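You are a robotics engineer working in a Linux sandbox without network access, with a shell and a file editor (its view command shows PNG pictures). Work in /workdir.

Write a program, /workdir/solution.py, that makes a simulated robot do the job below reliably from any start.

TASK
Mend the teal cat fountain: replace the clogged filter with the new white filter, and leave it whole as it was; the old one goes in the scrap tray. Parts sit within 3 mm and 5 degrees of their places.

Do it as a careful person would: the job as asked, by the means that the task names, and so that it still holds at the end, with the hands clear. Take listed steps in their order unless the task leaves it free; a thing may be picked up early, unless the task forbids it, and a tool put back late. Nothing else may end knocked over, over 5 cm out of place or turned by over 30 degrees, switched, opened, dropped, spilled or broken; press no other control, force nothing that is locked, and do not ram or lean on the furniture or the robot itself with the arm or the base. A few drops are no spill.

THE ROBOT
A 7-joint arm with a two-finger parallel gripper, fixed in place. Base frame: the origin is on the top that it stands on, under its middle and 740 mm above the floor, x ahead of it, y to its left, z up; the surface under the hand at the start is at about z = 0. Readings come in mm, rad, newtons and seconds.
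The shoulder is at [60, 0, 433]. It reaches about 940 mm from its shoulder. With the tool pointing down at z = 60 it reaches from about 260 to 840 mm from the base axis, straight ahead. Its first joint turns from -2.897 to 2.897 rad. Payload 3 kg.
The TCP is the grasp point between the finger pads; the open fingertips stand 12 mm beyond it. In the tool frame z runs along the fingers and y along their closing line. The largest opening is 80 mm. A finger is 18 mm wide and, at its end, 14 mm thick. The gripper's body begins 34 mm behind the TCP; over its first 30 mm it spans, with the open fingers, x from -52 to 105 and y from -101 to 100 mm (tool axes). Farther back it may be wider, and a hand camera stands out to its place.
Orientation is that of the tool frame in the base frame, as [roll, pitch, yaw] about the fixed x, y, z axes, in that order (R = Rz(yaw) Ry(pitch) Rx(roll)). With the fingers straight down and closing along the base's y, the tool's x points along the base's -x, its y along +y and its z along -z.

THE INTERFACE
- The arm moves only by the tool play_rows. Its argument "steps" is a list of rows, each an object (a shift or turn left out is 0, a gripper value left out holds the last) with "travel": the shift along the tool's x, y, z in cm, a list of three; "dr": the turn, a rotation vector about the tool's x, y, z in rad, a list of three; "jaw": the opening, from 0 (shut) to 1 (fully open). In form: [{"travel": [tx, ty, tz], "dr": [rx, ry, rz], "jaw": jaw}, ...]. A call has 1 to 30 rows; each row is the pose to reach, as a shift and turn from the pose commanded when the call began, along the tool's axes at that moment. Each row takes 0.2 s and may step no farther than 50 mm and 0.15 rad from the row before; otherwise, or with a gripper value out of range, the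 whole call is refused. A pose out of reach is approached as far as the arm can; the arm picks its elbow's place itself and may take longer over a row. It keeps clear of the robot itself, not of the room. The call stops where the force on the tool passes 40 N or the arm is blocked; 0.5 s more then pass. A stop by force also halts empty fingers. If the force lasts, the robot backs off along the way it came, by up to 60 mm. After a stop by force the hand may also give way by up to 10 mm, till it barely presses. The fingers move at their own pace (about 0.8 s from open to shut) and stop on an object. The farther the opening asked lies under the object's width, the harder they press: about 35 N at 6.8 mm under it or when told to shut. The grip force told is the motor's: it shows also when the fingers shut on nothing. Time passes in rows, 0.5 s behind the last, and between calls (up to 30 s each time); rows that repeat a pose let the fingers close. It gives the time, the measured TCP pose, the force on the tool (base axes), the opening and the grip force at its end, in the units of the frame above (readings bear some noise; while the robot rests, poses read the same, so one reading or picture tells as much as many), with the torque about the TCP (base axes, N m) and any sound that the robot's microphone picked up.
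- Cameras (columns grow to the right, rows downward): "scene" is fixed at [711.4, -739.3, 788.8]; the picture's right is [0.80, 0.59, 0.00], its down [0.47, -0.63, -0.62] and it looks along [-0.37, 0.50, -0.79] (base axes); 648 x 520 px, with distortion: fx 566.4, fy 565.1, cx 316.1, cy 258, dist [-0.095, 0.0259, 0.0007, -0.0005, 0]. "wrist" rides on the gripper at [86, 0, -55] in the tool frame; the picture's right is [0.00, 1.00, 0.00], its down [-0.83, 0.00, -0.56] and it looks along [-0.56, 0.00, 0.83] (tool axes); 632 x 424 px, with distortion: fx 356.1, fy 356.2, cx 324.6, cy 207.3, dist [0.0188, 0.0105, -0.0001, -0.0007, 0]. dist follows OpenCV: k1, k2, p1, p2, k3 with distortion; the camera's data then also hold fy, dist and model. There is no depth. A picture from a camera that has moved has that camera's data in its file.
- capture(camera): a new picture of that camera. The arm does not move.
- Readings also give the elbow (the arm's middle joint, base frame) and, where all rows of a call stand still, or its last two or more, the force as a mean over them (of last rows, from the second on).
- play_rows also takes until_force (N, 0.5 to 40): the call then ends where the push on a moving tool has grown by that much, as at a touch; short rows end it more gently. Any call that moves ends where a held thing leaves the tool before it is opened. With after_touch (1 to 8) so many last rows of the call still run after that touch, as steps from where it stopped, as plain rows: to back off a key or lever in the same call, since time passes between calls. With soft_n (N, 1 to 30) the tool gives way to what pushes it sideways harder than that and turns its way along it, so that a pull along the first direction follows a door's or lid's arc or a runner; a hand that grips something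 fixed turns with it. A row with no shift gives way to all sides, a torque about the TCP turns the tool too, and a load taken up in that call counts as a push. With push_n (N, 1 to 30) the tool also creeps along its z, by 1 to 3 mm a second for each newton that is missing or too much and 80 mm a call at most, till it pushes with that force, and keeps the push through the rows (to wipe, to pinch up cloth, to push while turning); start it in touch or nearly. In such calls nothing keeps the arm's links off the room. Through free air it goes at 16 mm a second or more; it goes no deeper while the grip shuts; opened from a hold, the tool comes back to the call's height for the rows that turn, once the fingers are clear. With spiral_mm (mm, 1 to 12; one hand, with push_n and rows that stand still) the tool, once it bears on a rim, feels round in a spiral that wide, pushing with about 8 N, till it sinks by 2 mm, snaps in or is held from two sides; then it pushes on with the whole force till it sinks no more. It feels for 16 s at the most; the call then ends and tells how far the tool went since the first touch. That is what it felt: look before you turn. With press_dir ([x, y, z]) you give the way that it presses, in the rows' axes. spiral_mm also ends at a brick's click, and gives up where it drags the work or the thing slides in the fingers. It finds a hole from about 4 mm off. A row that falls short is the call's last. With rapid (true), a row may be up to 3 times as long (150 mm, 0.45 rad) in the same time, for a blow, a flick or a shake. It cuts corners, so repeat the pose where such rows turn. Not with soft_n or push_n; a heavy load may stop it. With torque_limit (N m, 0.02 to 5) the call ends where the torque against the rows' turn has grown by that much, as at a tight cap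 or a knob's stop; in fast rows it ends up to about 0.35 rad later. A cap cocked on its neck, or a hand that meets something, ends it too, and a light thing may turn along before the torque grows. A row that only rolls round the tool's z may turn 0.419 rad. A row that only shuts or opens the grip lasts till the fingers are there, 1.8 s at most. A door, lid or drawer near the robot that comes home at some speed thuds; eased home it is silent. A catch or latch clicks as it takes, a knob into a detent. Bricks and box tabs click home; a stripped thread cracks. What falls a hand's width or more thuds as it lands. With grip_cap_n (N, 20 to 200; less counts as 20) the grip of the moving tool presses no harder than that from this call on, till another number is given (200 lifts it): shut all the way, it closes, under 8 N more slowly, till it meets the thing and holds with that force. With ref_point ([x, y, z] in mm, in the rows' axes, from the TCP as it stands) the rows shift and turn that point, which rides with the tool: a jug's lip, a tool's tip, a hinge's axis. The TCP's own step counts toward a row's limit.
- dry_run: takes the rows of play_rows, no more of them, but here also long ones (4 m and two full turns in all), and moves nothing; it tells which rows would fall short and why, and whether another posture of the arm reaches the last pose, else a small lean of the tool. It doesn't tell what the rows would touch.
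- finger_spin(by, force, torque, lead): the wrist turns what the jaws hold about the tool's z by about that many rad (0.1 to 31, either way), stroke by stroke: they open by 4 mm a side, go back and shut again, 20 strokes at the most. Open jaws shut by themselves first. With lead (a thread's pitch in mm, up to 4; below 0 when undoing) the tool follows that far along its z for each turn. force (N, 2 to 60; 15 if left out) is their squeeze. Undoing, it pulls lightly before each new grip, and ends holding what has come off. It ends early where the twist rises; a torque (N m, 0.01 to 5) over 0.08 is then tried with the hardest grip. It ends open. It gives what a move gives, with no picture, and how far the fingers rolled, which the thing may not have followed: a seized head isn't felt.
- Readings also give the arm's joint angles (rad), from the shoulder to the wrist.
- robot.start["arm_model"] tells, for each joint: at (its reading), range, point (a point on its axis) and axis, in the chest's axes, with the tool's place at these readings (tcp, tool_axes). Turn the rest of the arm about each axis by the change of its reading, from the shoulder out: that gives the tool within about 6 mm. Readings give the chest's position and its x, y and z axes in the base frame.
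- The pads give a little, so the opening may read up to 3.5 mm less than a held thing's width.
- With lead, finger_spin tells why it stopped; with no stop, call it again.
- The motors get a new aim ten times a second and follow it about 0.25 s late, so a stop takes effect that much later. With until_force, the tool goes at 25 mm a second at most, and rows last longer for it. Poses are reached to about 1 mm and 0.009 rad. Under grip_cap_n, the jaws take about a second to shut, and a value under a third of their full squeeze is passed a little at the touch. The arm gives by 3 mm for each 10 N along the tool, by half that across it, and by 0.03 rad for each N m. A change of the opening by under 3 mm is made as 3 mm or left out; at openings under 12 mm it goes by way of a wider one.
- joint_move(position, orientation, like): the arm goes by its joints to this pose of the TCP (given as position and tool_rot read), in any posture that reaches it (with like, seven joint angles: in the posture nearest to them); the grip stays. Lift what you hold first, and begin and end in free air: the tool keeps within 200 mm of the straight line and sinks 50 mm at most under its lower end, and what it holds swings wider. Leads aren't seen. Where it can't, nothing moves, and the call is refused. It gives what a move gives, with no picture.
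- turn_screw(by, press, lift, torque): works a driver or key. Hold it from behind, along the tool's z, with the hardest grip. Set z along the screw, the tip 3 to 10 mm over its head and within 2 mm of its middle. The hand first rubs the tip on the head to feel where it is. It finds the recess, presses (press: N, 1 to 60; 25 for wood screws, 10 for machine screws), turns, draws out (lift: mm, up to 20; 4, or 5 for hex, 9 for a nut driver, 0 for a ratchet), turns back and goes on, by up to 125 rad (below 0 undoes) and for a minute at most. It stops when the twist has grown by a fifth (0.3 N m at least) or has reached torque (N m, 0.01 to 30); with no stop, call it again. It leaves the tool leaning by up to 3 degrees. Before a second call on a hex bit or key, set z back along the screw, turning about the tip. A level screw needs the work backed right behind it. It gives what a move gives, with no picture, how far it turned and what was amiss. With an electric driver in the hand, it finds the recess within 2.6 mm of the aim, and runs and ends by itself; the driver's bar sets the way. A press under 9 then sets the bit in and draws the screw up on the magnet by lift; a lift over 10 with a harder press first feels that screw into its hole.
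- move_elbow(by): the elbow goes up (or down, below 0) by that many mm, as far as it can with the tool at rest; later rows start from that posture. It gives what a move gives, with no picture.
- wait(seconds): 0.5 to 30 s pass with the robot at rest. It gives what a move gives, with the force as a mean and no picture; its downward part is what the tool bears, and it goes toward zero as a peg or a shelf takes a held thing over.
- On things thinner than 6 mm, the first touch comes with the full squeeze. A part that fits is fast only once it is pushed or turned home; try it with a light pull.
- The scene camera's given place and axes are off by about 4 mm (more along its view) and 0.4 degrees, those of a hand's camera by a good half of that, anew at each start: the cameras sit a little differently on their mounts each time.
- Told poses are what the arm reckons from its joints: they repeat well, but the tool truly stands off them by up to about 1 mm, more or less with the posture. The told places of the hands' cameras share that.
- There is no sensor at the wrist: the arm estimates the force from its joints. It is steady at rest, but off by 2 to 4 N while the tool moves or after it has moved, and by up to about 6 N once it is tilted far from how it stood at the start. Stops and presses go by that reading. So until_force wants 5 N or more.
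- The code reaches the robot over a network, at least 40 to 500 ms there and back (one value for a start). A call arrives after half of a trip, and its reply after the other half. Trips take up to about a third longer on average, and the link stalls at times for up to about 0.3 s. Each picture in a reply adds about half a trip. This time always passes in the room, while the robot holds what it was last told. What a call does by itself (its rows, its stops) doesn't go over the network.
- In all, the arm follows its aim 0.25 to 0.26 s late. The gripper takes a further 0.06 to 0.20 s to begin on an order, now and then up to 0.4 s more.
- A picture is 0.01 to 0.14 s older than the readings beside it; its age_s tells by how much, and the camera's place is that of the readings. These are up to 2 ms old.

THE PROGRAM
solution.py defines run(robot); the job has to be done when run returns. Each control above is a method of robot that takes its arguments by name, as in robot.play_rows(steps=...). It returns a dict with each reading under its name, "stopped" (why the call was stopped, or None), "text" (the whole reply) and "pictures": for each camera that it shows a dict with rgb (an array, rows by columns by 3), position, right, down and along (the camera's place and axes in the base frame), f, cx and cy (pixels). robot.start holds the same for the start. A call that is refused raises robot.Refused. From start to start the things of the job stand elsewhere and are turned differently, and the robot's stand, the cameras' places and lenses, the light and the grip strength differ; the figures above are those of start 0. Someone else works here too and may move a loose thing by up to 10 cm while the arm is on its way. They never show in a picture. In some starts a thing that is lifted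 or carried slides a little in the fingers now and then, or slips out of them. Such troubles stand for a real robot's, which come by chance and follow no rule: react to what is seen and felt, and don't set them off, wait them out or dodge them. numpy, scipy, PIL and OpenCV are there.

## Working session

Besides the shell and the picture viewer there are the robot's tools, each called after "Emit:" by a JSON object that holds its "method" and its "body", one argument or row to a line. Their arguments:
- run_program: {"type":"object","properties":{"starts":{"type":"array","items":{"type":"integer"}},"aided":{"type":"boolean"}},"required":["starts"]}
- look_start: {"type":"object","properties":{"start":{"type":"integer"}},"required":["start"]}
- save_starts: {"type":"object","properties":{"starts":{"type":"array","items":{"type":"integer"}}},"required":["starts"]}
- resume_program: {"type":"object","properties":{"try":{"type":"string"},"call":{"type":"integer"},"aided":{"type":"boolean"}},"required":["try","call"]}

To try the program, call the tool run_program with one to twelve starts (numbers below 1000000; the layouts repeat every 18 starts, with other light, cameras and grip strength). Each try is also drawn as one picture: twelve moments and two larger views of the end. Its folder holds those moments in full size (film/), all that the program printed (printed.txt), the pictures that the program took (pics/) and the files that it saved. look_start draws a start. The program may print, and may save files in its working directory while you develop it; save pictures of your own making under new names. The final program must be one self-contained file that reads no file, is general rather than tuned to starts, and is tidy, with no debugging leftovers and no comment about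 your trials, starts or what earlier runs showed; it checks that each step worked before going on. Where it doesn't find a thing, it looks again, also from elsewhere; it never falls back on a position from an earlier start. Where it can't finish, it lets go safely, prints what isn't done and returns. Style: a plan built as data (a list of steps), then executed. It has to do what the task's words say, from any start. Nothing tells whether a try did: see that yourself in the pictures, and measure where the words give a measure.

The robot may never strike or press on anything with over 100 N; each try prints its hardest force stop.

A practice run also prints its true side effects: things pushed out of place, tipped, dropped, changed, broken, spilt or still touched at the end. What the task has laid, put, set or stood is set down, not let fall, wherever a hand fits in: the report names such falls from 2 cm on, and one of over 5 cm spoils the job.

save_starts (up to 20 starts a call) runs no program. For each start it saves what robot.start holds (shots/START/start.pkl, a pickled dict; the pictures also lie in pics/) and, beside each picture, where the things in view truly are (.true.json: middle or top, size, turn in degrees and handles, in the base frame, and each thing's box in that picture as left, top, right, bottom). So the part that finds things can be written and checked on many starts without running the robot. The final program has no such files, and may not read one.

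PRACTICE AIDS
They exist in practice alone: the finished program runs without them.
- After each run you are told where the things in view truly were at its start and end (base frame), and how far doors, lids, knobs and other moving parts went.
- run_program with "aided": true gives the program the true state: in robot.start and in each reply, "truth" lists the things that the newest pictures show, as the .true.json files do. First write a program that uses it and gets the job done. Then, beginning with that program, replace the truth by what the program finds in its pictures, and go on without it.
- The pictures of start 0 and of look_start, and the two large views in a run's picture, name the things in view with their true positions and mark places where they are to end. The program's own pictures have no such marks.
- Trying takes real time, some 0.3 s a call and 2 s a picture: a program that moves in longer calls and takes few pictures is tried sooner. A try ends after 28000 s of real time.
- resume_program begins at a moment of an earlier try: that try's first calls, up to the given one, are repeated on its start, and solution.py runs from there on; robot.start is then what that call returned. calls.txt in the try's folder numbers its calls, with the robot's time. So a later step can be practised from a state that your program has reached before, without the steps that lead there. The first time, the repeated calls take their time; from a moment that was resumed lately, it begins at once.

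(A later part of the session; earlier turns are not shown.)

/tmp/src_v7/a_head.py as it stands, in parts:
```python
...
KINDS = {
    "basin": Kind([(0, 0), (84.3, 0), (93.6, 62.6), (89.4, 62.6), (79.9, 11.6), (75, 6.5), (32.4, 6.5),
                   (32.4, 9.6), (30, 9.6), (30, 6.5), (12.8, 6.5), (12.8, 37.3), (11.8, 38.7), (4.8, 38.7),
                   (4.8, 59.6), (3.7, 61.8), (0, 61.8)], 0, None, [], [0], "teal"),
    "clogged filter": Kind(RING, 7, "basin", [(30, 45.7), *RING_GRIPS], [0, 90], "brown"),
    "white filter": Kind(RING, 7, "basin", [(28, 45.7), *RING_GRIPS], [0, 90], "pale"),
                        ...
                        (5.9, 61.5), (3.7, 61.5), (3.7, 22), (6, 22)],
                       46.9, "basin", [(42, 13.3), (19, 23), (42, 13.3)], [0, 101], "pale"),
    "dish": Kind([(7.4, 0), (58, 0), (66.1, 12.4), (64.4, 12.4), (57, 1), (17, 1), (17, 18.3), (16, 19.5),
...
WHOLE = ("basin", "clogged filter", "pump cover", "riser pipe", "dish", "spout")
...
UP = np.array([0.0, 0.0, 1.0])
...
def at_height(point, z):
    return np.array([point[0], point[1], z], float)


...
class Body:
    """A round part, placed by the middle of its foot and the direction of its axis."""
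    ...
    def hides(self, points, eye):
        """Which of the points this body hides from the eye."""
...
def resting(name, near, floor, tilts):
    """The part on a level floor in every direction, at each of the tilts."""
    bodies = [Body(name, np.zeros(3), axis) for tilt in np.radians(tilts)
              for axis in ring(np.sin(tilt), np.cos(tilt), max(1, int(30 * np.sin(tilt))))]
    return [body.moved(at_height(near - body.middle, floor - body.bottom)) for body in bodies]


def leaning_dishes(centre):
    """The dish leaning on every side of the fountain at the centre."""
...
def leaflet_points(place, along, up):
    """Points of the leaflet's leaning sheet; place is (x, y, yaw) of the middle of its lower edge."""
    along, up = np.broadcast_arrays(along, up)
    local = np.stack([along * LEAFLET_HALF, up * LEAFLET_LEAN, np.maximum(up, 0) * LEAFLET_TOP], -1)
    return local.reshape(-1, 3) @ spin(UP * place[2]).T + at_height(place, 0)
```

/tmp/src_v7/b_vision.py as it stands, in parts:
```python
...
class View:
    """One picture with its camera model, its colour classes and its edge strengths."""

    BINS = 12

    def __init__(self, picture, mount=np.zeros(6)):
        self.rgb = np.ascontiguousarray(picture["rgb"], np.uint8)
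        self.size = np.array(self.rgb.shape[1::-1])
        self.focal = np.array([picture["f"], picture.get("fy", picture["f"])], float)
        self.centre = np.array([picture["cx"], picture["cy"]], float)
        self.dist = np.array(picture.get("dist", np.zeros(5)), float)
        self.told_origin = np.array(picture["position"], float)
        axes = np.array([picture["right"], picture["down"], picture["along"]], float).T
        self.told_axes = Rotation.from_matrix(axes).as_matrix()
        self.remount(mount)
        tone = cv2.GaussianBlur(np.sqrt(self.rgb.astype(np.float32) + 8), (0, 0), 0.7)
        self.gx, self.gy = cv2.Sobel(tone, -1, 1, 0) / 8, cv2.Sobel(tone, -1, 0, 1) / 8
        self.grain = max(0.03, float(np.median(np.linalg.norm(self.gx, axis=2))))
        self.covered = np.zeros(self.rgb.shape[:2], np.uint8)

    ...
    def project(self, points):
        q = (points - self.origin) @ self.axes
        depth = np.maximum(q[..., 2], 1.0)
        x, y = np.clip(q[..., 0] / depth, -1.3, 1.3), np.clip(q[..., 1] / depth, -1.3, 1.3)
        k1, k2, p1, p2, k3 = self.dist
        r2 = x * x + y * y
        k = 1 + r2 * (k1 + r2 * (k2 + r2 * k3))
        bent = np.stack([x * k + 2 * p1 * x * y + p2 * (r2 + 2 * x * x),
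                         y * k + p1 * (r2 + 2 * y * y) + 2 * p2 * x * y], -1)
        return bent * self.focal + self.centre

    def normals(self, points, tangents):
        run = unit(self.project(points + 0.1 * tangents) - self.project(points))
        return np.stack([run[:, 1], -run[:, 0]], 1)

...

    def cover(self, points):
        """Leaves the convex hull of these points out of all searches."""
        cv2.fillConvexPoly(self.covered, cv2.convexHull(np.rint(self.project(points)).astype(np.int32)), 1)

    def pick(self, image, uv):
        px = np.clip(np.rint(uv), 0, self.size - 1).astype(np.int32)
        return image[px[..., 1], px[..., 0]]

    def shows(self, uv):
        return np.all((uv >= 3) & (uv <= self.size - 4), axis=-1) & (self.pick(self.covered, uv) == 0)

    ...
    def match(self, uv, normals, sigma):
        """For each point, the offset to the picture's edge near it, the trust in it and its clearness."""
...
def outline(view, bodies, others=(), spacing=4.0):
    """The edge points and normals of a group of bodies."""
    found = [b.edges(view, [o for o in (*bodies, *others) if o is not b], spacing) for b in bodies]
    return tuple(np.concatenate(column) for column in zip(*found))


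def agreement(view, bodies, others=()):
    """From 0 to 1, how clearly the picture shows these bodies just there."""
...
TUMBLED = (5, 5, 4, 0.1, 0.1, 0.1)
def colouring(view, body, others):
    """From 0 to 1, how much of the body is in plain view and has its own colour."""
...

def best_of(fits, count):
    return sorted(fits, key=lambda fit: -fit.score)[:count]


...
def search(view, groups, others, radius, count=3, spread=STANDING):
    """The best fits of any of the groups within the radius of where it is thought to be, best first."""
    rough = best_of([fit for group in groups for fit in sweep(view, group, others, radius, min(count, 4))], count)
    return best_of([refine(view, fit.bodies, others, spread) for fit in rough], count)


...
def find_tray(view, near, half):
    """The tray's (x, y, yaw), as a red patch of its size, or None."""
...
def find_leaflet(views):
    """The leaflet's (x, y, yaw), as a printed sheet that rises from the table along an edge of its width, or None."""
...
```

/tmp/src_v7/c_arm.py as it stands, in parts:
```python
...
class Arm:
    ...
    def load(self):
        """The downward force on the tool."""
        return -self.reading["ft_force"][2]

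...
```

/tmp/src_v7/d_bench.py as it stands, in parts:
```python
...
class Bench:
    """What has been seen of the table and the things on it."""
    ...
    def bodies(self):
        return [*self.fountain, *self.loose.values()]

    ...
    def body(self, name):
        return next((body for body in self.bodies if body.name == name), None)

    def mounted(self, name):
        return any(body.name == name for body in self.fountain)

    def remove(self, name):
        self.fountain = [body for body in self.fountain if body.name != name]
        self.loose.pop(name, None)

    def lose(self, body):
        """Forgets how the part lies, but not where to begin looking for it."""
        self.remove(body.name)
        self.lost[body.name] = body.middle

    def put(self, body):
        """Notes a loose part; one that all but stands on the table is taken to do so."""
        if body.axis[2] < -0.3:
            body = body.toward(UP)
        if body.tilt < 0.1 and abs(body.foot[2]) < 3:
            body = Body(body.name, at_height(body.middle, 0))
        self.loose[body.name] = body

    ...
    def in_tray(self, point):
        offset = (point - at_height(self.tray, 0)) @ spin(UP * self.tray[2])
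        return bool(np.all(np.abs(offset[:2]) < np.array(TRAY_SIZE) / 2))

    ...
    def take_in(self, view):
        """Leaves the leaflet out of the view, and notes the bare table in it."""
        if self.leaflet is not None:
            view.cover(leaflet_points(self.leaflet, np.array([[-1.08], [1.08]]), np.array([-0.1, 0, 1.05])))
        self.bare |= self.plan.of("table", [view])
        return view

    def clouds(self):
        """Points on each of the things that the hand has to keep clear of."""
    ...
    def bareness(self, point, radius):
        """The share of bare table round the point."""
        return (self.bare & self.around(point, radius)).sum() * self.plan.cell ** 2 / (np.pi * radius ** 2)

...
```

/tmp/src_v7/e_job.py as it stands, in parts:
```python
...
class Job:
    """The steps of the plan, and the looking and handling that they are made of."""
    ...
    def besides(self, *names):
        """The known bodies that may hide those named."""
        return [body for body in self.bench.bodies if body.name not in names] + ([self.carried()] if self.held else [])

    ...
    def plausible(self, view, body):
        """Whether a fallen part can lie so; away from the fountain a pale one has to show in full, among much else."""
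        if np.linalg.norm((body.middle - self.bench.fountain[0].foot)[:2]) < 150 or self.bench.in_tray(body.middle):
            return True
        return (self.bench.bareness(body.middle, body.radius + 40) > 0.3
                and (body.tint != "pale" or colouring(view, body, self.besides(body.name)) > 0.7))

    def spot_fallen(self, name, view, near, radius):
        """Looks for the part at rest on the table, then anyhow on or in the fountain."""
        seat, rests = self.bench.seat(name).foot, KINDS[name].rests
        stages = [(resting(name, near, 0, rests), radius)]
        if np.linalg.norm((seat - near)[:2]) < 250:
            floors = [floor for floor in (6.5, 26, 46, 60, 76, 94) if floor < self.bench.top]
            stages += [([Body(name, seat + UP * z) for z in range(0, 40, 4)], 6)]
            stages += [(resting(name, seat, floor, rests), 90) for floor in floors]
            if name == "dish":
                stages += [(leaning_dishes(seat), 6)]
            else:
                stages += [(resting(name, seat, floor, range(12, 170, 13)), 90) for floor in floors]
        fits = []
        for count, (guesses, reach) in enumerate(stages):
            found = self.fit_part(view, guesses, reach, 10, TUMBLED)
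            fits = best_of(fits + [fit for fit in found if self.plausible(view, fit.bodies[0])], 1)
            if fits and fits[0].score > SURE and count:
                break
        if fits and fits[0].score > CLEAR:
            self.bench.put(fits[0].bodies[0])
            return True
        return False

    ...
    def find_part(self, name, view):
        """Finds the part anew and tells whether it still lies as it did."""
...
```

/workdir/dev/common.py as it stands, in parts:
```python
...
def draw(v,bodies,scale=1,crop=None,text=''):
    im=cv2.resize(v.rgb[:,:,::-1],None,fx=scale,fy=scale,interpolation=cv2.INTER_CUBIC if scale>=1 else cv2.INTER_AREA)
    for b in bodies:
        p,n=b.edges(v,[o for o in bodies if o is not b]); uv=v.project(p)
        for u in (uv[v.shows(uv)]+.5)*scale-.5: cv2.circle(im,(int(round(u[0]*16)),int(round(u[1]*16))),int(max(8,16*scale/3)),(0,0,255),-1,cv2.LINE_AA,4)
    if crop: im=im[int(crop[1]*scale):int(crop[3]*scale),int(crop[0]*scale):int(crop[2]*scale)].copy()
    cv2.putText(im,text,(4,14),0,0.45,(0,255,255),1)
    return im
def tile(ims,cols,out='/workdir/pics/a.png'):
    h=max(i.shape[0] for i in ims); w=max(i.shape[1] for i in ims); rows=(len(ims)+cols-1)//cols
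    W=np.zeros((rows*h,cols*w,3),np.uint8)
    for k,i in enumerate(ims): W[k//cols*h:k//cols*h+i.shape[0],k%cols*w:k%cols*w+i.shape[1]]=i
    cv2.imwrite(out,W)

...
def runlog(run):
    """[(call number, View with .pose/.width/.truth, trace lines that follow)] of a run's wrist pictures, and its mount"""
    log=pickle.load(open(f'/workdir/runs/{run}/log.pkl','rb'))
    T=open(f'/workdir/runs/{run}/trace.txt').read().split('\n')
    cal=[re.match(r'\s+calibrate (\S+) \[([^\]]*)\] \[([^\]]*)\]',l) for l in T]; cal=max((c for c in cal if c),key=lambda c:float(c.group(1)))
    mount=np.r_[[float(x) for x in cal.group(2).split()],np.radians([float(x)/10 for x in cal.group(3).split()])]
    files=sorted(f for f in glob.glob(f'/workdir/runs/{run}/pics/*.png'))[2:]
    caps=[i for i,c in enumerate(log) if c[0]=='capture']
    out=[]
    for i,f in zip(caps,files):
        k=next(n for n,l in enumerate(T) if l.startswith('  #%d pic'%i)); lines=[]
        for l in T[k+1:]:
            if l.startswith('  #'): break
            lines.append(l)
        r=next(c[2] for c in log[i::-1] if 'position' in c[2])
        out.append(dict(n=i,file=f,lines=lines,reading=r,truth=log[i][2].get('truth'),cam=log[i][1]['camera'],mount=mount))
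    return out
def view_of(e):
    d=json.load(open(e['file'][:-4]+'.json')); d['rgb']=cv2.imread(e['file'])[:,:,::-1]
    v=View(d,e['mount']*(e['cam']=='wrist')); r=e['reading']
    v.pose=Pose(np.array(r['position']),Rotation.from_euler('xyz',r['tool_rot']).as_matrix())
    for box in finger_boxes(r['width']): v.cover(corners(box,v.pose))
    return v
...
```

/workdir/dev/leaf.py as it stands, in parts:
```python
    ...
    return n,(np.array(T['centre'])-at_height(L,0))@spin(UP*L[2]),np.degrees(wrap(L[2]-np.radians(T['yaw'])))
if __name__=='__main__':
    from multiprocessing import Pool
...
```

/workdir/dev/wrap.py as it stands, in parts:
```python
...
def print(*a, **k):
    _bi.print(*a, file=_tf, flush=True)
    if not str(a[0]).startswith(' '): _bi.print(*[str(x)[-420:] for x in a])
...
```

```bash
cd /workdir; export PYTHONPATH=$PYTHONPATH:dev OMP_NUM_THREADS=1; cat > /tmp/a.py <<'E'
from common import *
L=runlog('070_start130')
ims=[]
for e in L:
    if e['n'] in (47,55,60):
        v=view_of(e)
        im=draw(v,[]); ims.append(im)
        print(e['n'],[t for t in e['truth']['things'] if 'riser' in t['name']] if isinstance(e['truth'],dict) else [t for t in e['truth'] if 'riser' in t['name']])
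for e in runlog('070_start258'):
    if e['n'] in (57,): ims.append(draw(view_of(e),[]))
tile(ims,2)
E
python /tmp/a.py
```

```text
47 [{'name': 'riser pipe', 'centre': [412.0, 369.0, 20.0], 'size': [35.0, 35.0, 62.0], 'yaw': 87.0, 'tilt': 87, 'foot_top_z': [-7.0, 46.0]}]
55 [{'name': 'riser pipe', 'centre': [412.0, 369.0, 20.0], 'size': [35.0, 35.0, 62.0], 'yaw': 87.0, 'tilt': 87, 'foot_top_z': [-7.0, 46.0]}]
60 []
```

View /workdir/pics/a.png

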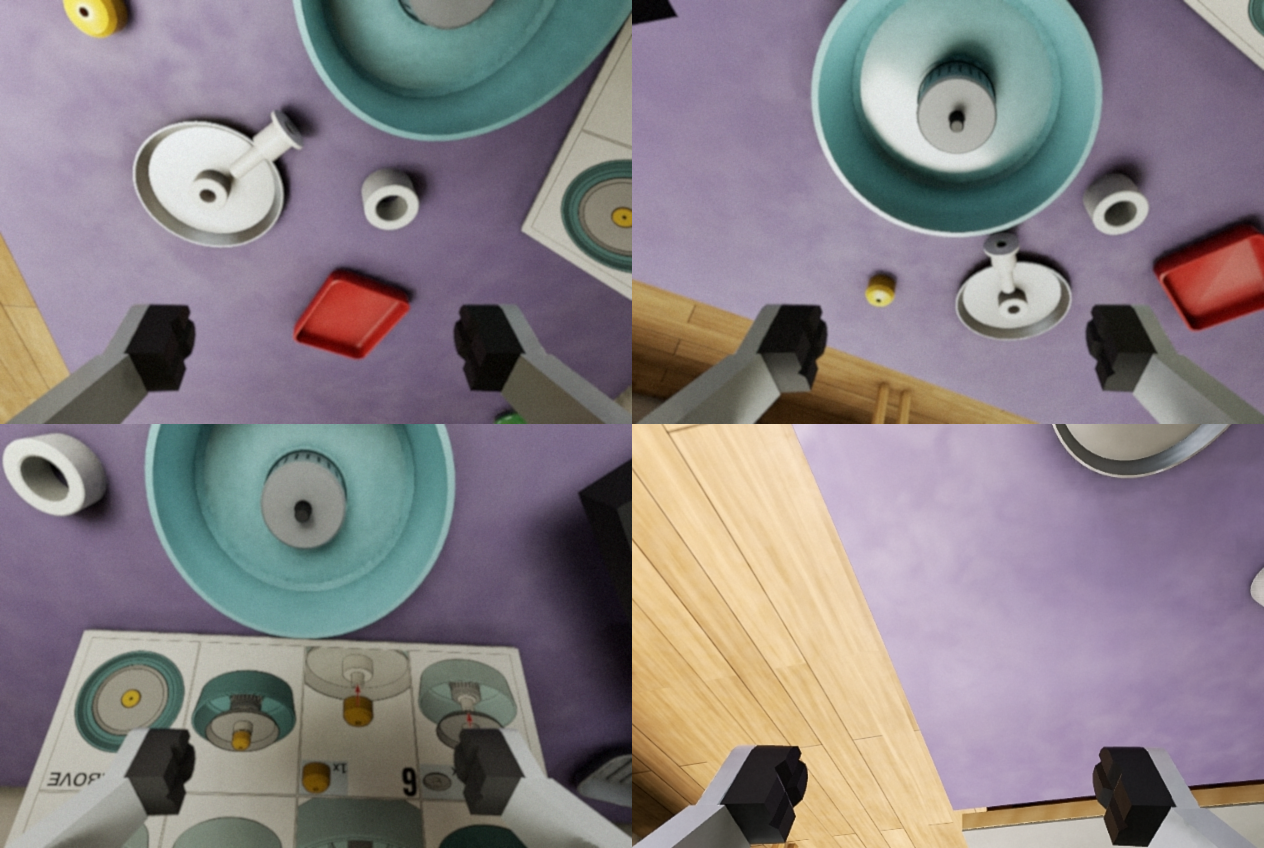

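```bash
cd /workdir; export PYTHONPATH=$PYTHONPATH:dev OMP_NUM_THREADS=1; cat > dev/phantom.py <<'E'
from common import *
def parse(l):
    m=re.search(r'(basin|clogged filter|white filter|pump cover|riser pipe|dish|spout) \[([^\]]*)\] tilt (\S+) head (\S+)(?: col (\S+) \[([^\],]*))?',l)
    if not m: return None
    t,h=np.radians([float(m.group(3)),float(m.group(4))])
    return Body(m.group(1),[float(x) for x in m.group(2).split()],[np.sin(t)*np.cos(h),np.sin(t)*np.sin(h),np.cos(t)]),float(m.group(5) or 0),float(m.group(6) or 0)
def states(run):
    """yield (entry, line, fit, known bodies)"""
    E={e['n']:e for e in runlog(run)}
    T=open(f'/workdir/runs/{run}/trace.txt').read().split('\n')
    loose={}; mounted=list(WHOLE); base=None; e=None; step=''
    for l in T:
        m=re.match(r'  #(\d+) pic',l)
        if m: e=E.get(int(m.group(1)))
        if l.startswith(' STEP'):
            if step.startswith('fit') and not last_trouble:
                n=step[8:]
                if n not in mounted: mounted.append(n)
                loose.pop(n,None)
            step=l[6:]; last_trouble=False
            n=re.sub(r'take off the |put the | in the scrap tray','',step)
            if n in mounted: mounted.remove(n)
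        if l.startswith('DETOUR'): last_trouble=True
        if l.startswith('    search'):
            p=parse(l)
            if not p: continue
            b,col,sc=p; n=int(re.search(r'n(\d+)',l).group(1))
            if b.name=='basin':
                if sc>0.4: base=at_height(b.foot,0)
            elif n<=2:
                if sc>0.5 and b.name not in mounted and ' r6 ' not in l: loose[b.name]=b
            elif e and base is not None and sc>0.43 and col>0.4:
                known=[Body(k,base+UP*KINDS[k].seat) for k in mounted if k!=b.name]+[x for k,x in loose.items() if k!=b.name]
                yield e,l,b,sc,known
if __name__=='__main__':
  out=[]
  for r in sorted(glob.glob('/workdir/runs/0[5-7]*')):
    run=r.split('/')[-1]
    try: S=list(states(run))
    except Exception as x: continue
    cache={}
    for e,l,b,sc,known in S[:40]:
        if e['truth'] is None: continue
        tr=[t for t in e['truth'] if t['name'].endswith(b.name.split()[-1]) and (b.name.split()[0] in t['name'] or 'filter' not in b.name)]
        d=min([np.linalg.norm(np.array(t['centre'])-b.middle) for t in tr],default=999)
        v=view_of(e)
        p,n=outline(v,known); behind=b.hides(p,v.origin); uv=v.project(p[behind]); k=v.shows(uv).sum()
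        s=v.match(uv,n[behind],1.0)[2].sum()/k if k else 0
        # share of own edge score that lies on known edges
        q,qn=outline(v,[b],known); u=v.project(q); c=v.match(u,qn,1.0)[2]
        near=((cdist(u,v.project(p))<3)&(np.abs(qn@n.T)>0.9)).any(1) if len(q) else np.zeros(0,bool)
        own=c[~near].sum()/max(v.shows(u).sum(),1)
        out.append((run,e['n'],b.name,sc,d,k,s,own,np.degrees(b.tilt),b.bottom))
  pickle.dump(out,open('/tmp/ph.pkl','wb'))
  for lab,f in (('TRUE',lambda o:o[4]<12),('FALSE',lambda o:o[4]>=12)):
    O=[o for o in out if f(o)]; print(lab,len(O))
    for o in O:
        if o[5]>=8 or lab=='FALSE': print('  %s #%d %s sc %.2f d %.0f k %d through %.2f own %.2f tilt %.0f z %.0f'%o)
E
time python dev/phantom.py > /tmp/ph.txt; grep -c . /tmp/ph.txt; grep -n "TRUE\|FALSE" /tmp/ph.txt; sed -n '/TRUE/,/FALSE/p' /tmp/ph.txt | sort -k12 -n -r | head -40
```

```text
94
1:TRUE 115
20:FALSE 74
  056_start108 #102 white filter sc 0.46 d 2 k 18 through 0.35 own 0.30 tilt 90 z 9
  056_start108 #102 white filter sc 0.46 d 2 k 18 through 0.35 own 0.30 tilt 90 z 9
  056_start108 #102 white filter sc 0.45 d 2 k 13 through 0.25 own 0.30 tilt 90 z 8
  057_start128 #72 clogged filter sc 0.71 d 3 k 71 through 0.20 own 0.41 tilt 1 z 9
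  057_start128 #72 clogged filter sc 0.69 d 2 k 70 through 0.19 own 0.38 tilt 1 z 9
  056_start117 #117 white filter sc 0.58 d 5 k 31 through 0.15 own 0.55 tilt 2 z 6
  070_start131 #85 pump cover sc 0.64 d 6 k 292 through 0.10 own 0.29 tilt 3 z 27
  070_start121 #72 pump cover sc 0.71 d 1 k 238 through 0.10 own 0.25 tilt 0 z 7
  070_start121 #72 pump cover sc 0.71 d 1 k 238 through 0.10 own 0.24 tilt 0 z 8
  056_start117 #106 white filter sc 0.62 d 2 k 83 through 0.09 own 0.60 tilt 129 z 9
  056_start113 #45 riser pipe sc 0.55 d 4 k 8 through 0.07 own 0.53 tilt 100 z 3
  056_start102 #47 riser pipe sc 0.59 d 1 k 26 through 0.06 own 0.54 tilt 0 z 46
TRUE 115
FALSE 74
  056_start111 #155 dish sc 0.52 d 2 k 675 through 0.06 own 0.44 tilt 67 z 6
  056_start111 #151 dish sc 0.58 d 9 k 66 through 0.10 own 0.46 tilt 67 z 14
  056_start108 #105 white filter sc 0.60 d 2 k 37 through 0.00 own 0.56 tilt 92 z 6
  056_start101 #31 dish sc 0.78 d 1 k 509 through 0.05 own 0.72 tilt 0 z 75
  054_start99 #41 dish sc 0.81 d 0 k 515 through 0.06 own 0.72 tilt 0 z 75
  054_start99 #31 dish sc 0.77 d 1 k 324 through 0.19 own 0.58 tilt 0 z 75
real	0m7.923s
user	0m7.363s
sys	0m0.164s
```

```bash
cd /workdir; sed -n '/FALSE/,$p' /tmp/ph.txt | cut -c3-; python -c "
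import pickle
O=pickle.load(open('/tmp/ph.pkl','rb'))
print(sorted(round(o[3],2) for o in O if o[4]<12))"
```

```text
LSE 74
056_start107 #65 riser pipe sc 0.46 d 172 k 65 through 0.61 own 0.09 tilt 145 z 46
056_start107 #65 riser pipe sc 0.46 d 164 k 72 through 0.63 own 0.10 tilt 144 z 56
056_start108 #102 white filter sc 0.50 d 54 k 192 through 0.60 own 0.05 tilt 6 z 41
056_start108 #102 white filter sc 0.53 d 55 k 138 through 0.59 own 0.02 tilt 23 z 32
056_start108 #102 white filter sc 0.52 d 58 k 196 through 0.63 own 0.03 tilt 157 z 40
056_start108 #102 white filter sc 0.46 d 61 k 230 through 0.59 own 0.09 tilt 8 z 54
056_start113 #134 pump cover sc 0.68 d 96 k 0 through 0.00 own 0.50 tilt 91 z 0
056_start113 #139 pump cover sc 0.79 d 329 k 0 through 0.00 own 0.51 tilt 85 z -1
056_start117 #106 white filter sc 0.45 d 203 k 38 through 0.58 own 0.27 tilt 90 z -0
057_start121 #53 riser pipe sc 0.59 d 203 k 124 through 0.35 own 0.05 tilt 137 z 33
057_start128 #100 white filter sc 0.46 d 119 k 83 through 0.62 own 0.13 tilt 6 z 10
070_start129 #127 pump cover sc 0.49 d 39 k 0 through 0.00 own 0.34 tilt 88 z -2
070_start129 #152 pump cover sc 0.57 d 37 k 0 through 0.00 own 0.41 tilt 87 z -0
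070_start129 #168 pump cover sc 0.57 d 37 k 0 through 0.00 own 0.39 tilt 87 z -1
070_start129 #184 pump cover sc 0.47 d 39 k 0 through 0.00 own 0.34 tilt 88 z -2
070_start129 #209 pump cover sc 0.56 d 37 k 0 through 0.00 own 0.39 tilt 87 z -1
070_start129 #225 pump cover sc 0.55 d 37 k 0 through 0.00 own 0.38 tilt 87 z -1
070_start129 #250 pump cover sc 0.57 d 38 k 0 through 0.00 own 0.40 tilt 87 z -1
070_start129 #266 pump cover sc 0.56 d 37 k 0 through 0.00 own 0.39 tilt 87 z -1
070_start130 #47 riser pipe sc 0.45 d 170 k 31 through 0.58 own 0.00 tilt 156 z 47
070_start130 #47 riser pipe sc 0.48 d 174 k 34 through 0.58 own 0.00 tilt 154 z 60
070_start130 #50 riser pipe sc 0.51 d 189 k 109 through 0.52 own 0.02 tilt 152 z 52
070_start130 #50 riser pipe sc 0.50 d 179 k 254 through 0.62 own 0.02 tilt 156 z 60
070_start130 #55 riser pipe sc 0.52 d 209 k 70 through 0.63 own 0.02 tilt 168 z 58
070_start130 #55 riser pipe sc 0.59 d 213 k 81 through 0.65 own 0.03 tilt 170 z 60
070_start130 #60 riser pipe sc 0.47 d 999 k 87 through 0.41 own 0.01 tilt 155 z 69
070_start130 #62 riser pipe sc 0.56 d 187 k 74 through 0.72 own 0.04 tilt 172 z 50
070_start130 #66 riser pipe sc 0.57 d 189 k 115 through 0.63 own 0.02 tilt 156 z 49
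070_start130 #72 riser pipe sc 0.47 d 999 k 81 through 0.45 own 0.01 tilt 153 z 68
070_start130 #74 riser pipe sc 0.51 d 188 k 96 through 0.52 own 0.01 tilt 166 z 53
070_start130 #74 riser pipe sc 0.52 d 187 k 137 through 0.52 own 0.01 tilt 167 z 57
070_start130 #81 riser pipe sc 0.57 d 207 k 69 through 0.60 own 0.04 tilt 170 z 60
070_start130 #87 riser pipe sc 0.47 d 999 k 81 through 0.39 own 0.01 tilt 157 z 68
070_start131 #85 pump cover sc 0.45 d 51 k 38 through 0.48 own 0.24 tilt 94 z 2
070_start258 #57 pump cover sc 0.51 d 920 k 38 through 0.47 own 0.04 tilt 96 z -3
070_start258 #70 pump cover sc 0.63 d 999 k 0 through 0.00 own 0.46 tilt 89 z -0
070_start258 #83 pump cover sc 0.51 d 999 k 13 through 0.67 own 0.00 tilt 131 z 60
070_start258 #92 pump cover sc 0.54 d 999 k 34 through 0.63 own 0.55 tilt 168 z 46
070_start258 #92 pump cover sc 0.78 d 999 k 0 through 0.00 own 0.12 tilt 14 z 59
070_start258 #96 pump cover sc 0.59 d 999 k 27 through 0.91 own 0.00 tilt 154 z 59
070_start258 #98 pump cover sc 0.46 d 999 k 329 through 0.71 own 0.16 tilt 140 z 58
070_start258 #102 pump cover sc 0.44 d 999 k 48 through 0.55 own 0.12 tilt 92 z -0
070_start258 #112 pump cover sc 0.62 d 999 k 153 through 0.56 own 0.07 tilt 25 z 60
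070_start258 #115 pump cover sc 0.58 d 999 k 7 through 0.79 own 0.11 tilt 19 z 66
070_start258 #119 pump cover sc 0.58 d 999 k 72 through 0.70 own 0.10 tilt 151 z 57
070_start258 #124 pump cover sc 0.44 d 999 k 19 through 0.89 own 0.04 tilt 133 z 61
070_start258 #132 pump cover sc 0.48 d 999 k 182 through 0.70 own 0.01 tilt 156 z 19
070_start258 #137 pump cover sc 0.48 d 999 k 40 through 0.61 own 0.05 tilt 100 z 26
070_start258 #137 pump cover sc 0.44 d 999 k 79 through 0.62 own 0.06 tilt 100 z 48
070_start258 #142 pump cover sc 0.47 d 999 k 21 through 0.88 own 0.04 tilt 133 z 61
070_start258 #144 pump cover sc 0.49 d 999 k 110 through 0.75 own 0.04 tilt 23 z 61
070_start258 #154 pump cover sc 0.44 d 999 k 230 through 0.63 own 0.05 tilt 156 z 23
070_start258 #154 pump cover sc 0.55 d 999 k 113 through 0.47 own 0.23 tilt 47 z 61
070_start258 #160 pump cover sc 0.48 d 999 k 252 through 0.49 own 0.08 tilt 135 z 3
070_start258 #160 pump cover sc 0.48 d 999 k 16 through 0.60 own 0.06 tilt 23 z 62
070_start258 #163 pump cover sc 0.50 d 999 k 31 through 0.85 own 0.04 tilt 149 z 58
070_start258 #168 pump cover sc 0.49 d 999 k 47 through 0.57 own 0.16 tilt 90 z 30
070_start258 #170 pump cover sc 0.44 d 999 k 60 through 0.52 own 0.11 tilt 90 z 26
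070_start258 #173 pump cover sc 0.44 d 999 k 13 through 0.57 own 0.04 tilt 22 z 62
070_start258 #176 pump cover sc 0.52 d 999 k 175 through 0.59 own 0.01 tilt 31 z 50
070_start258 #176 pump cover sc 0.60 d 999 k 168 through 0.58 own 0.01 tilt 153 z 59
070_start258 #180 pump cover sc 0.45 d 999 k 186 through 0.53 own 0.07 tilt 167 z 45
070_start258 #180 pump cover sc 0.44 d 999 k 59 through 0.37 own 0.12 tilt 101 z 65
070_start258 #183 pump cover sc 0.44 d 999 k 27 through 0.79 own 0.12 tilt 140 z 58
070_start258 #185 pump cover sc 0.49 d 999 k 69 through 0.59 own 0.06 tilt 101 z 49
070_start258 #190 pump cover sc 0.46 d 999 k 20 through 0.88 own 0.05 tilt 132 z 61
070_start258 #195 pump cover sc 0.45 d 999 k 303 through 0.60 own 0.07 tilt 29 z 60
070_start258 #205 pump cover sc 0.55 d 999 k 223 through 0.64 own 0.03 tilt 6 z -3
070_start258 #205 pump cover sc 0.54 d 999 k 139 through 0.68 own 0.02 tilt 159 z 1
070_start258 #214 pump cover sc 0.54 d 999 k 319 through 0.61 own 0.13 tilt 6 z 11
070_start258 #214 pump cover sc 0.54 d 999 k 307 through 0.60 own 0.01 tilt 10 z 5
070_start258 #214 pump cover sc 0.44 d 999 k 201 through 0.64 own 0.13 tilt 169 z 19
070_start258 #219 pump cover sc 0.54 d 999 k 0 through 0.00 own 0.47 tilt 82 z -2
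070_start258 #219 pump cover sc 0.44 d 999 k 120 through 0.38 own 0.04 tilt 129 z 45
[0.45, 0.46, 0.46, 0.52, 0.52, 0.53, 0.53, 0.55, 0.56, 0.56, 0.57, 0.58, 0.58, 0.58, 0.59, 0.59, 0.59, 0.6, 0.6, 0.62, 0.62, 0.63, 0.63, 0.63, 0.63, 0.63, 0.63, 0.64, 0.64, 0.64, 0.66, 0.66, 0.66, 0.66, 0.66, 0.66, 0.67, 0.67, 0.67, 0.68, 0.68, 0.68, 0.69, 0.69, 0.69, 0.69, 0.69, 0.69, 0.69, 0.69, 0.69, 0.69, 0.7, 0.7, 0.7, 0.7, 0.7, 0.7, 0.7, 0.7, 0.7, 0.7, 0.7, 0.7, 0.7, 0.7, 0.7, 0.7, 0.71, 0.71, 0.71, 0.71, 0.71, 0.71, 0.71, 0.71, 0.71, 0.71, 0.72, 0.72, 0.72, 0.72, 0.72, 0.72, 0.72, 0.72, 0.72, 0.73, 0.73, 0.73, 0.73, 0.73, 0.73, 0.73, 0.74, 0.74, 0.74, 0.74, 0.75, 0.75, 0.75, 0.75, 0.75, 0.75, 0.76, 0.76, 0.76, 0.77, 0.77, 0.78, 0.78, 0.81, 0.82, 0.82, 0.82]
```

```bash
cd /workdir; grep -n -B16 -A14 -m1 "missed" runs/070_start256/trace.txt | cut -c1-230; grep -n "free_spot" runs/070_start256/trace.txt
```

```text
193-  #108 t237  n15 {'until_force': 23} p [237.0, 351.8, 36.6] rot [-3.14, 0.0, -2.02] q [ 1.   0.7 -0.1  2.5 -0.8 -0.1  0.6] F [0.5 1.9 1.2] w 55.9 stopped in row 7: touch {'heard': 'snap'}
194-  #109 t239  n2  p [236.3, 351.8, 36.6] rot [-3.14, 0.0, -2.02] q [ 1.   0.7 -0.1  2.5 -0.8 -0.1  0.6] F [-0.3  0.9 -0.3] w 69.9  
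195-  #110 t240  n3  p [236.7, 350.9, 86.5] rot [-3.14, 0.0, -2.02] q [ 0.9  0.5  0.1  2.6 -0.7  0.1  0.6] F [1.1 1.9 0.5] w 69.9  
196-  #111 pic wrist
197-    search n1 r20 basin [236.8 352.    0.8] tilt 0.0 head -101 col 0.70 [0.57, 0.38, 0.31] 0.3s
198-    search n1 r6 pump cover [237. 352.   8.] tilt 0.1 head 98 col 0.51 [0.7, 0.68, 0.46] 0.1s
199- STEP fit the riser pipe
200-    plan_grip riser pipe [552.2 252.7   0. ] tilt 0.0 head 0 {'height': 42.0, 'back': 0.0, 'slant': 0.0, 'roll': 0.0, 'yaw': 1.12, 'lean': 0.0} 0.1s
201-  #112 t245  n17  p [551.8, 252.1, 91.1] rot [-3.14, -0.0, -2.03] q [ 0.1  0.7  0.3  2.1 -0.5  0.4 -0.3] F [-0.8  1.5 -0.3] w 36.9  
202-  #113 pic wrist
203-    search n2 r20 riser pipe [552.2 252.3   0.5] tilt 0.0 head 26 col 1.00 [0.7, 0.7, 0.69] 0.2s
204-  #114 t248  n11 {'until_force': 6} p [552.1, 252.1, 42.0] rot [-3.14, -0.0, -2.03] q [ 0.2  0.8  0.2  2.  -0.6  0.3 -0.2] F [ 0.7 -0.1  1.3] w 36.9  
205-  #115 t250  n2  p [551.9, 251.7, 41.8] rot [-3.14, -0.0, -2.03] q [ 0.2  0.8  0.2  2.  -0.6  0.3 -0.2] F [0.2 0.3 2. ] w 22.4  
206-  #116 t250  n2  p [552.0, 251.7, 41.8] rot [-3.14, -0.0, -2.03] q [ 0.2  0.8  0.2  2.1 -0.6  0.3 -0.2] F [0.1 0.3 1.9] w 22.4  
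207-  #117 t252  n2  p [552.0, 251.7, 41.8] rot [-3.14, -0.0, -2.03] q [ 0.2  0.8  0.2  2.  -0.6  0.3 -0.2] F [0.2 0.4 1.9] w 37.2  
208-  #118 t253  n3  p [552.5, 251.7, 91.7] rot [-3.14, -0.0, -2.03] q [ 0.1  0.7  0.3  2.1 -0.5  0.4 -0.3] F [0.3 0.6 0.7] w 37.2  
209:While trying to fit the riser pipe: the fingers missed the riser pipe.
210-    plan_grip riser pipe [552.2 252.3   0. ] tilt 0.0 head 0 {'height': 42.0, 'back': 0.0, 'slant': 0.0, 'roll': 0.0, 'yaw': 1.12, 'lean': 0.0} 0.1s
211-  #119 t254  n2  p [552.4, 251.7, 91.5] rot [-3.14, -0.0, -2.03] q [ 0.1  0.7  0.3  2.1 -0.5  0.4 -0.3] F [0.2 0.7 0.6] w 37.2  
212-  #120 pic wrist
213-    search n2 r20 riser pipe [552.3 252.8   0.6] tilt 0.0 head 43 col 0.99 [0.67, 0.67, 0.67] 0.3s
214-  #121 t257  n11 {'until_force': 6} p [551.9, 252.9, 41.8] rot [-3.14, -0.0, -2.03] q [ 0.2  0.8  0.2  2.  -0.6  0.3 -0.2] F [0.6 0.7 1.1] w 37.2  
215-  #122 t258  n2  p [551.7, 253.0, 42.2] rot [3.14, -0.0, -2.02] q [ 0.2  0.8  0.2  2.  -0.6  0.3 -0.2] F [0.5 1.2 2.8] w 16.3  
216-  #123 t260  n2  p [552.0, 253.2, 42.3] rot [3.14, 0.0, -2.02] q [ 0.2  0.8  0.2  2.  -0.6  0.3 -0.2] F [0.5 1.  4.5] w 12.9  
217-  #124 t263  n12  p [551.8, 253.2, 44.3] rot [3.14, -0.0, -2.02] q [ 0.2  0.8  0.2  2.1 -0.6  0.3 -0.2] F [-0.2  1.   0.3] w 12.9  
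218-  #125 t264  n5  p [551.9, 253.1, 49.8] rot [3.14, -0.0, -2.02] q [ 0.2  0.8  0.3  2.1 -0.6  0.3 -0.3] F [-1.4  1.2  0.2] w 12.9  
219-  #126 t269  n19  p [237.0, 352.4, 130.3] rot [3.14, -0.0, -2.02] q [ 0.6  0.4  0.3  2.7 -0.6  0.2  0.5] F [-0.4  0.8  0.9] w 12.9  
220-  #127 pic wrist
221-    measure_held HELD riser pipe [-0.   0.2 41.2] lean 0.1 agree 0.50 0.5s
222-    search n1 r20 basin [236.8 351.6   0.6] tilt 0.0 head -125 col 0.68 [0.62, 0.62, 0.4] 0.2s
223-  #128 t274  n19 {'until_force': 6} p [237.7, 351.6, 89.4] rot [3.14, 0.0, -2.02] q [ 0.8  0.5  0.1  2.6 -0.8  0.1  0.6] F [-1.3  1.5  2.2] w 12.9 stopped in row 19: touch 
51:    free_spot (array([455.9, 276. ,   0. ]), np.float64(0.0)) 0.6s
72:    free_spot (array([527.9, 396. ,   0. ]), np.float64(0.0)) 0.0s
93:    free_spot (array([551.9, 252. ,   0. ]), np.float64(0.0)) 0.0s
114:    free_spot (array([359.9, 228. ,   0. ]), np.float64(0.0)) 0.0s
```

```bash
cd /workdir; python - <<'E'
import re
def sub(f,a,b):
    s=open(f).read(); assert s.count(a)==1,(f,a,s.count(a)); open(f,'w').write(s.replace(a,b))
sub('src/a_head.py','[(42, 13.3), (19, 23), (42, 13.3)]','[(44, 13.3), (19, 23), (42, 13.3)]')
sub('src/b_vision.py','''    def cover(self, points):
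        """Leaves the convex hull of these points out of all searches."""
        cv2.fillConvexPoly(self.covered, cv2.convexHull(np.rint(self.project(points)).astype(np.int32)), 1)
''','''    def hull(self, points):
        """The pixels within the convex hull of those of the points that lie before the camera."""
        q, mask = (points - self.origin) @ self.axes, np.zeros(self.rgb.shape[:2], np.uint8)
        ahead = points[np.abs(q[:, :2]).max(1) < self.FIELD * q[:, 2]]
        if len(ahead):
            cv2.fillConvexPoly(mask, cv2.convexHull(np.rint(self.project(ahead)).astype(np.int32)), 1)
        return mask > 0

    def cover(self, points, spared=()):
        """Leaves the points' hull out of all searches, but for the hulls of the spared clouds."""
        self.covered |= self.hull(points) & ~np.any([self.hull(cloud) for cloud in spared], axis=0)
''')
sub('src/b_vision.py','    BINS = 12\n','    BINS, FIELD = 12, 1.3\n')
sub('src/b_vision.py','self.covered = np.zeros(self.rgb.shape[:2], np.uint8)','self.covered = np.zeros(self.rgb.shape[:2], bool)')
sub('src/b_vision.py','''        depth = np.maximum(q[..., 2], 1.0)
        x, y = np.clip(q[..., 0] / depth, -1.3, 1.3), np.clip(q[..., 1] / depth, -1.3, 1.3)
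''','''        x, y = (np.clip(q[..., i] / np.maximum(q[..., 2], 1.0), -self.FIELD, self.FIELD) for i in (0, 1))
''')
sub('src/b_vision.py','& (self.pick(self.covered, uv) == 0)','& ~self.pick(self.covered, uv)')
sub('src/b_vision.py','''def best_of(fits, count):''','''def stands_out(view, body, others):
    """Whether the body has edges of its own in the picture, and those of the others do not show through it."""
    (points, normals), (own, own_normals) = outline(view, others), outline(view, [body], others)
    uv, own = view.project(points), view.project(own)
    behind = body.hides(points, view.origin) & view.shows(uv)
    shared = ((cdist(own, uv) < 3) & (np.abs(own_normals @ normals.T) > 0.9)).any(1)
    return (view.match(uv, normals, 1.0)[2][behind].sum() < 0.4 * max(behind.sum(), 10)
            and view.match(own, own_normals, 1.0)[2][~shared].sum() > 0.15 * view.shows(own).sum())


def best_of(fits, count):''')
sub('src/d_bench.py','''        """Leaves the leaflet out of the view, and notes the bare table in it."""
        if self.leaflet is not None:
            view.cover(leaflet_points(self.leaflet, np.array([[-1.08], [1.08]]), np.array([-0.1, 0, 1.05])))
''','''        """Leaves the leaflet out of the view, but not the parts before it, and notes the bare table."""
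        if self.leaflet is not None:
            sheet = leaflet_points(self.leaflet, np.linspace(-1.08, 1.08, 29)[:, None], np.linspace(-0.1, 1.05, 24))
            view.cover(sheet, [1.3 * body.cloud - 0.3 * body.middle for body in self.loose.values()])
''')
sub('src/e_job.py','''        if np.linalg.norm((body.middle - self.bench.fountain[0].foot)[:2]) < 150 or self.bench.in_tray(body.middle):
            return True
        return (self.bench.bareness(body.middle, body.radius + 40) > 0.3
                and (body.tint != "pale" or colouring(view, body, self.besides(body.name)) > 0.7))
''','''        others = self.besides(body.name)
        if not stands_out(view, body, others):
            return False
        if np.linalg.norm((body.middle - self.bench.fountain[0].foot)[:2]) < 150 or self.bench.in_tray(body.middle):
            return True
        return (self.bench.bareness(body.middle, body.radius + 40) > 0.3
                and (body.tint != "pale" or colouring(view, body, others) > 0.7))
''')
sub('src/e_job.py','''        """Looks for the part at rest on the table, then anyhow on or in the fountain."""
        seat, rests = self.bench.seat(name).foot, KINDS[name].rests
        stages = [(resting(name, near, 0, rests), radius)]
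        if np.linalg.norm((seat - near)[:2]) < 250:
            floors = [floor for floor in (6.5, 26, 46, 60, 76, 94) if floor < self.bench.top]
            stages += [([Body(name, seat + UP * z) for z in range(0, 40, 4)], 6)]
            stages += [(resting(name, seat, floor, rests), 90) for floor in floors]
            if name == "dish":
                stages += [(leaning_dishes(seat), 6)]
            else:
                stages += [(resting(name, seat, floor, range(12, 170, 13)), 90) for floor in floors]
''','''        """Looks for the part at rest on the table or the fountain, then propped up anyhow on something."""
        seat, rests, tilts = self.bench.seat(name).foot, KINDS[name].rests, range(12, 170, 13)
        near_fountain = np.linalg.norm((seat - near)[:2]) < 250
        floors = [floor for floor in (6.5, 26, 46, 60, 76, 94) if floor < self.bench.top and near_fountain]
        stages = [([Body(name, seat + UP * z) for z in range(0, 40, 4)], 6), (resting(name, near, 0, rests), radius)]
        stages += [(resting(name, seat, floor, rests), 90) for floor in floors]
        if name == "dish":
            stages += [(leaning_dishes(seat), 6)]
        else:
            stages += [(resting(name, seat, floor, tilts), 90) for floor in floors]
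        stages += [(resting(name, near, 0, tilts), min(radius, 140))]
''')
E
cat > /tmp/a.py <<'E'
from phantom import *
import types
def mk(run,n,name):
    S=[s for s in states(run)]
    e=[x for x in runlog(run) if x['n']==n][0]
    known=[s for s in S if s[0]['n']>=n][0][4]
    job=Job.__new__(Job); job.held=None
    job.bench=Bench(np.array([60,0,433.]))
    def pv(f):
        d=json.load(open(f[:-4]+'.json')); d['rgb']=cv2.imread(f)[:,:,::-1]; return View(d)
    fv=[pv(f'/workdir/runs/{run}/pics/000_{c}.png') for c in ('scene','wrist')]
    job.bench.leaflet=find_leaflet(fv)
    for v in fv: job.bench.take_in(v)
    job.bench.fountain=[b for b in known if np.linalg.norm((b.foot-known[0].foot)[:2])<3]
    job.bench.loose={b.name:b for b in known if b not in job.bench.fountain}
    job.bench.tray=find_tray(fv[0],known[0].foot,830)
    return job,e
if __name__=='__main__':
  job,e=mk('070_start130',47,'riser pipe')
  t=time.time(); v=job.bench.take_in(view_of(e))
  print(job.spot_fallen('riser pipe',v,np.array([346,369,100.]),276),time.time()-t)
  b=job.bench.body('riser pipe')
  if b: print(b.middle,np.degrees(b.tilt),agreement(v,[b],job.besides(b.name)))
  ims=[draw(v,job.bench.bodies)]
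  job,e=mk('070_start129',116,'pump cover')
  job.bench.put(Body('pump cover',[378.2,649.8,36.6],-UP))
  job.hunt=None
  v=job.bench.take_in(view_of(e)); print(job.find_part('pump cover',v)); b=job.bench.body('pump cover'); print(b.middle,agreement(v,[b]))
  im=draw(v,job.bench.bodies); im[v.covered]=(im[v.covered]*0.6+[0,60,0]).astype(np.uint8); ims.append(im)
  job.bench.lose(b)
  for n in (127,118):
    e=[x for x in runlog('070_start129') if x['n']==n][0]
    v=job.bench.take_in(view_of(e)); t=time.time(); print(job.spot_fallen('pump cover',v,b.middle,276),time.time()-t)
    im=draw(v,job.bench.bodies); im[v.covered]=(im[v.covered]*0.6+[0,60,0]).astype(np.uint8); ims.append(im)
    job.bench.remove('pump cover')
  tile(ims,2)
E
export PYTHONPATH=$PYTHONPATH:dev OMP_NUM_THREADS=1; cp /tmp/a.py dev/mk.py; python dev/mk.py
```

```text
False 231.67563390731812
True
[378.98 648.56  18.24] 0.6491918036725136
True 63.12050771713257
False 14.352585554122925
```

View /workdir/pics/a.png

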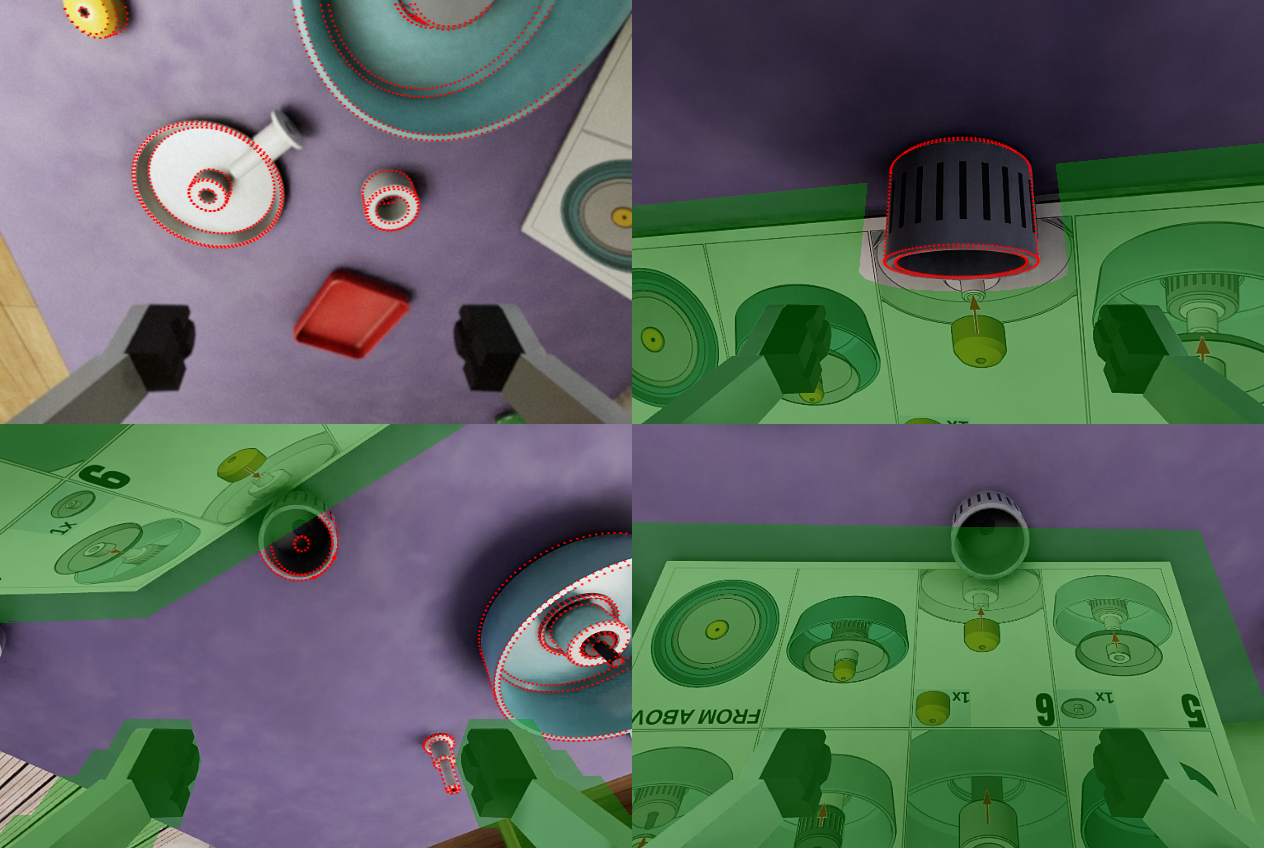

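```bash
cd /workdir; export PYTHONPATH=$PYTHONPATH:dev OMP_NUM_THREADS=1; cat > /tmp/a.py <<'E'
from mk import *
job,e=mk('070_start130',47,'riser pipe')
ims=[]
for n in (47,55):
  e=[x for x in runlog('070_start130') if x['n']==n][0]
  v=job.bench.take_in(view_of(e)); o=job.besides('riser pipe')
  for fl,tl in ((0,(77,90)),(6,(77,90,101))):
    t=time.time()
    F=search(v,[[b] for b in resting('riser pipe',np.array([412,369,0.]),fl,tl)],o,30,10,TUMBLED)
    for f in F[:3]:
        b=f.bodies[0]; print(n,fl,b.middle,round(np.degrees(b.tilt)),round(b.bottom,1),round(f.score,2),round(colouring(v,b,o),2),stands_out(v,b,o),round(job.bench.bareness(b.middle,58),2),round(time.time()-t,1))
    u=v.project(np.array([412,369,20.])).astype(int)
    ims.append(draw(v,F[0].bodies,4,(u[0]-70,u[1]-55,u[0]+70,u[1]+55)))
tile(ims,2)
E
python /tmp/a.py
```

```text
47 0 [409.75 368.31  24.16] 86 4.2 0.48 1.0 True 1.0 1.9
47 0 [409.8  368.37  24.  ] 86 4.0 0.47 1.0 True 1.0 1.9
47 0 [408.11 367.72  26.41] 82 4.4 0.41 1.0 True 0.99 1.9
47 6 [409.16 367.93  25.68] 86 5.7 0.47 1.0 True 1.0 2.5
47 6 [409.05 367.84  25.98] 86 6.0 0.47 1.0 True 1.0 2.5
47 6 [409.57 368.05  25.24] 88 6.3 0.45 1.0 True 1.0 2.5
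55 0 [413.25 369.03  17.29] 85 -3.6 0.42 1.0 True 1.0 0.8
55 0 [412.24 369.03  18.15] 84 -2.9 0.41 1.0 True 1.0 0.8
55 0 [409.08 369.04  21.01] 83 -0.5 0.41 1.0 True 1.0 0.8
55 6 [406.59 369.04  23.6 ] 86 3.2 0.41 1.0 True 1.0 1.0
55 6 [403.25 369.18  26.25] 85 5.5 0.41 1.0 True 1.0 1.0
55 6 [401.3  368.93  28.21] 84 7.2 0.39 1.0 True 1.0 1.0
```

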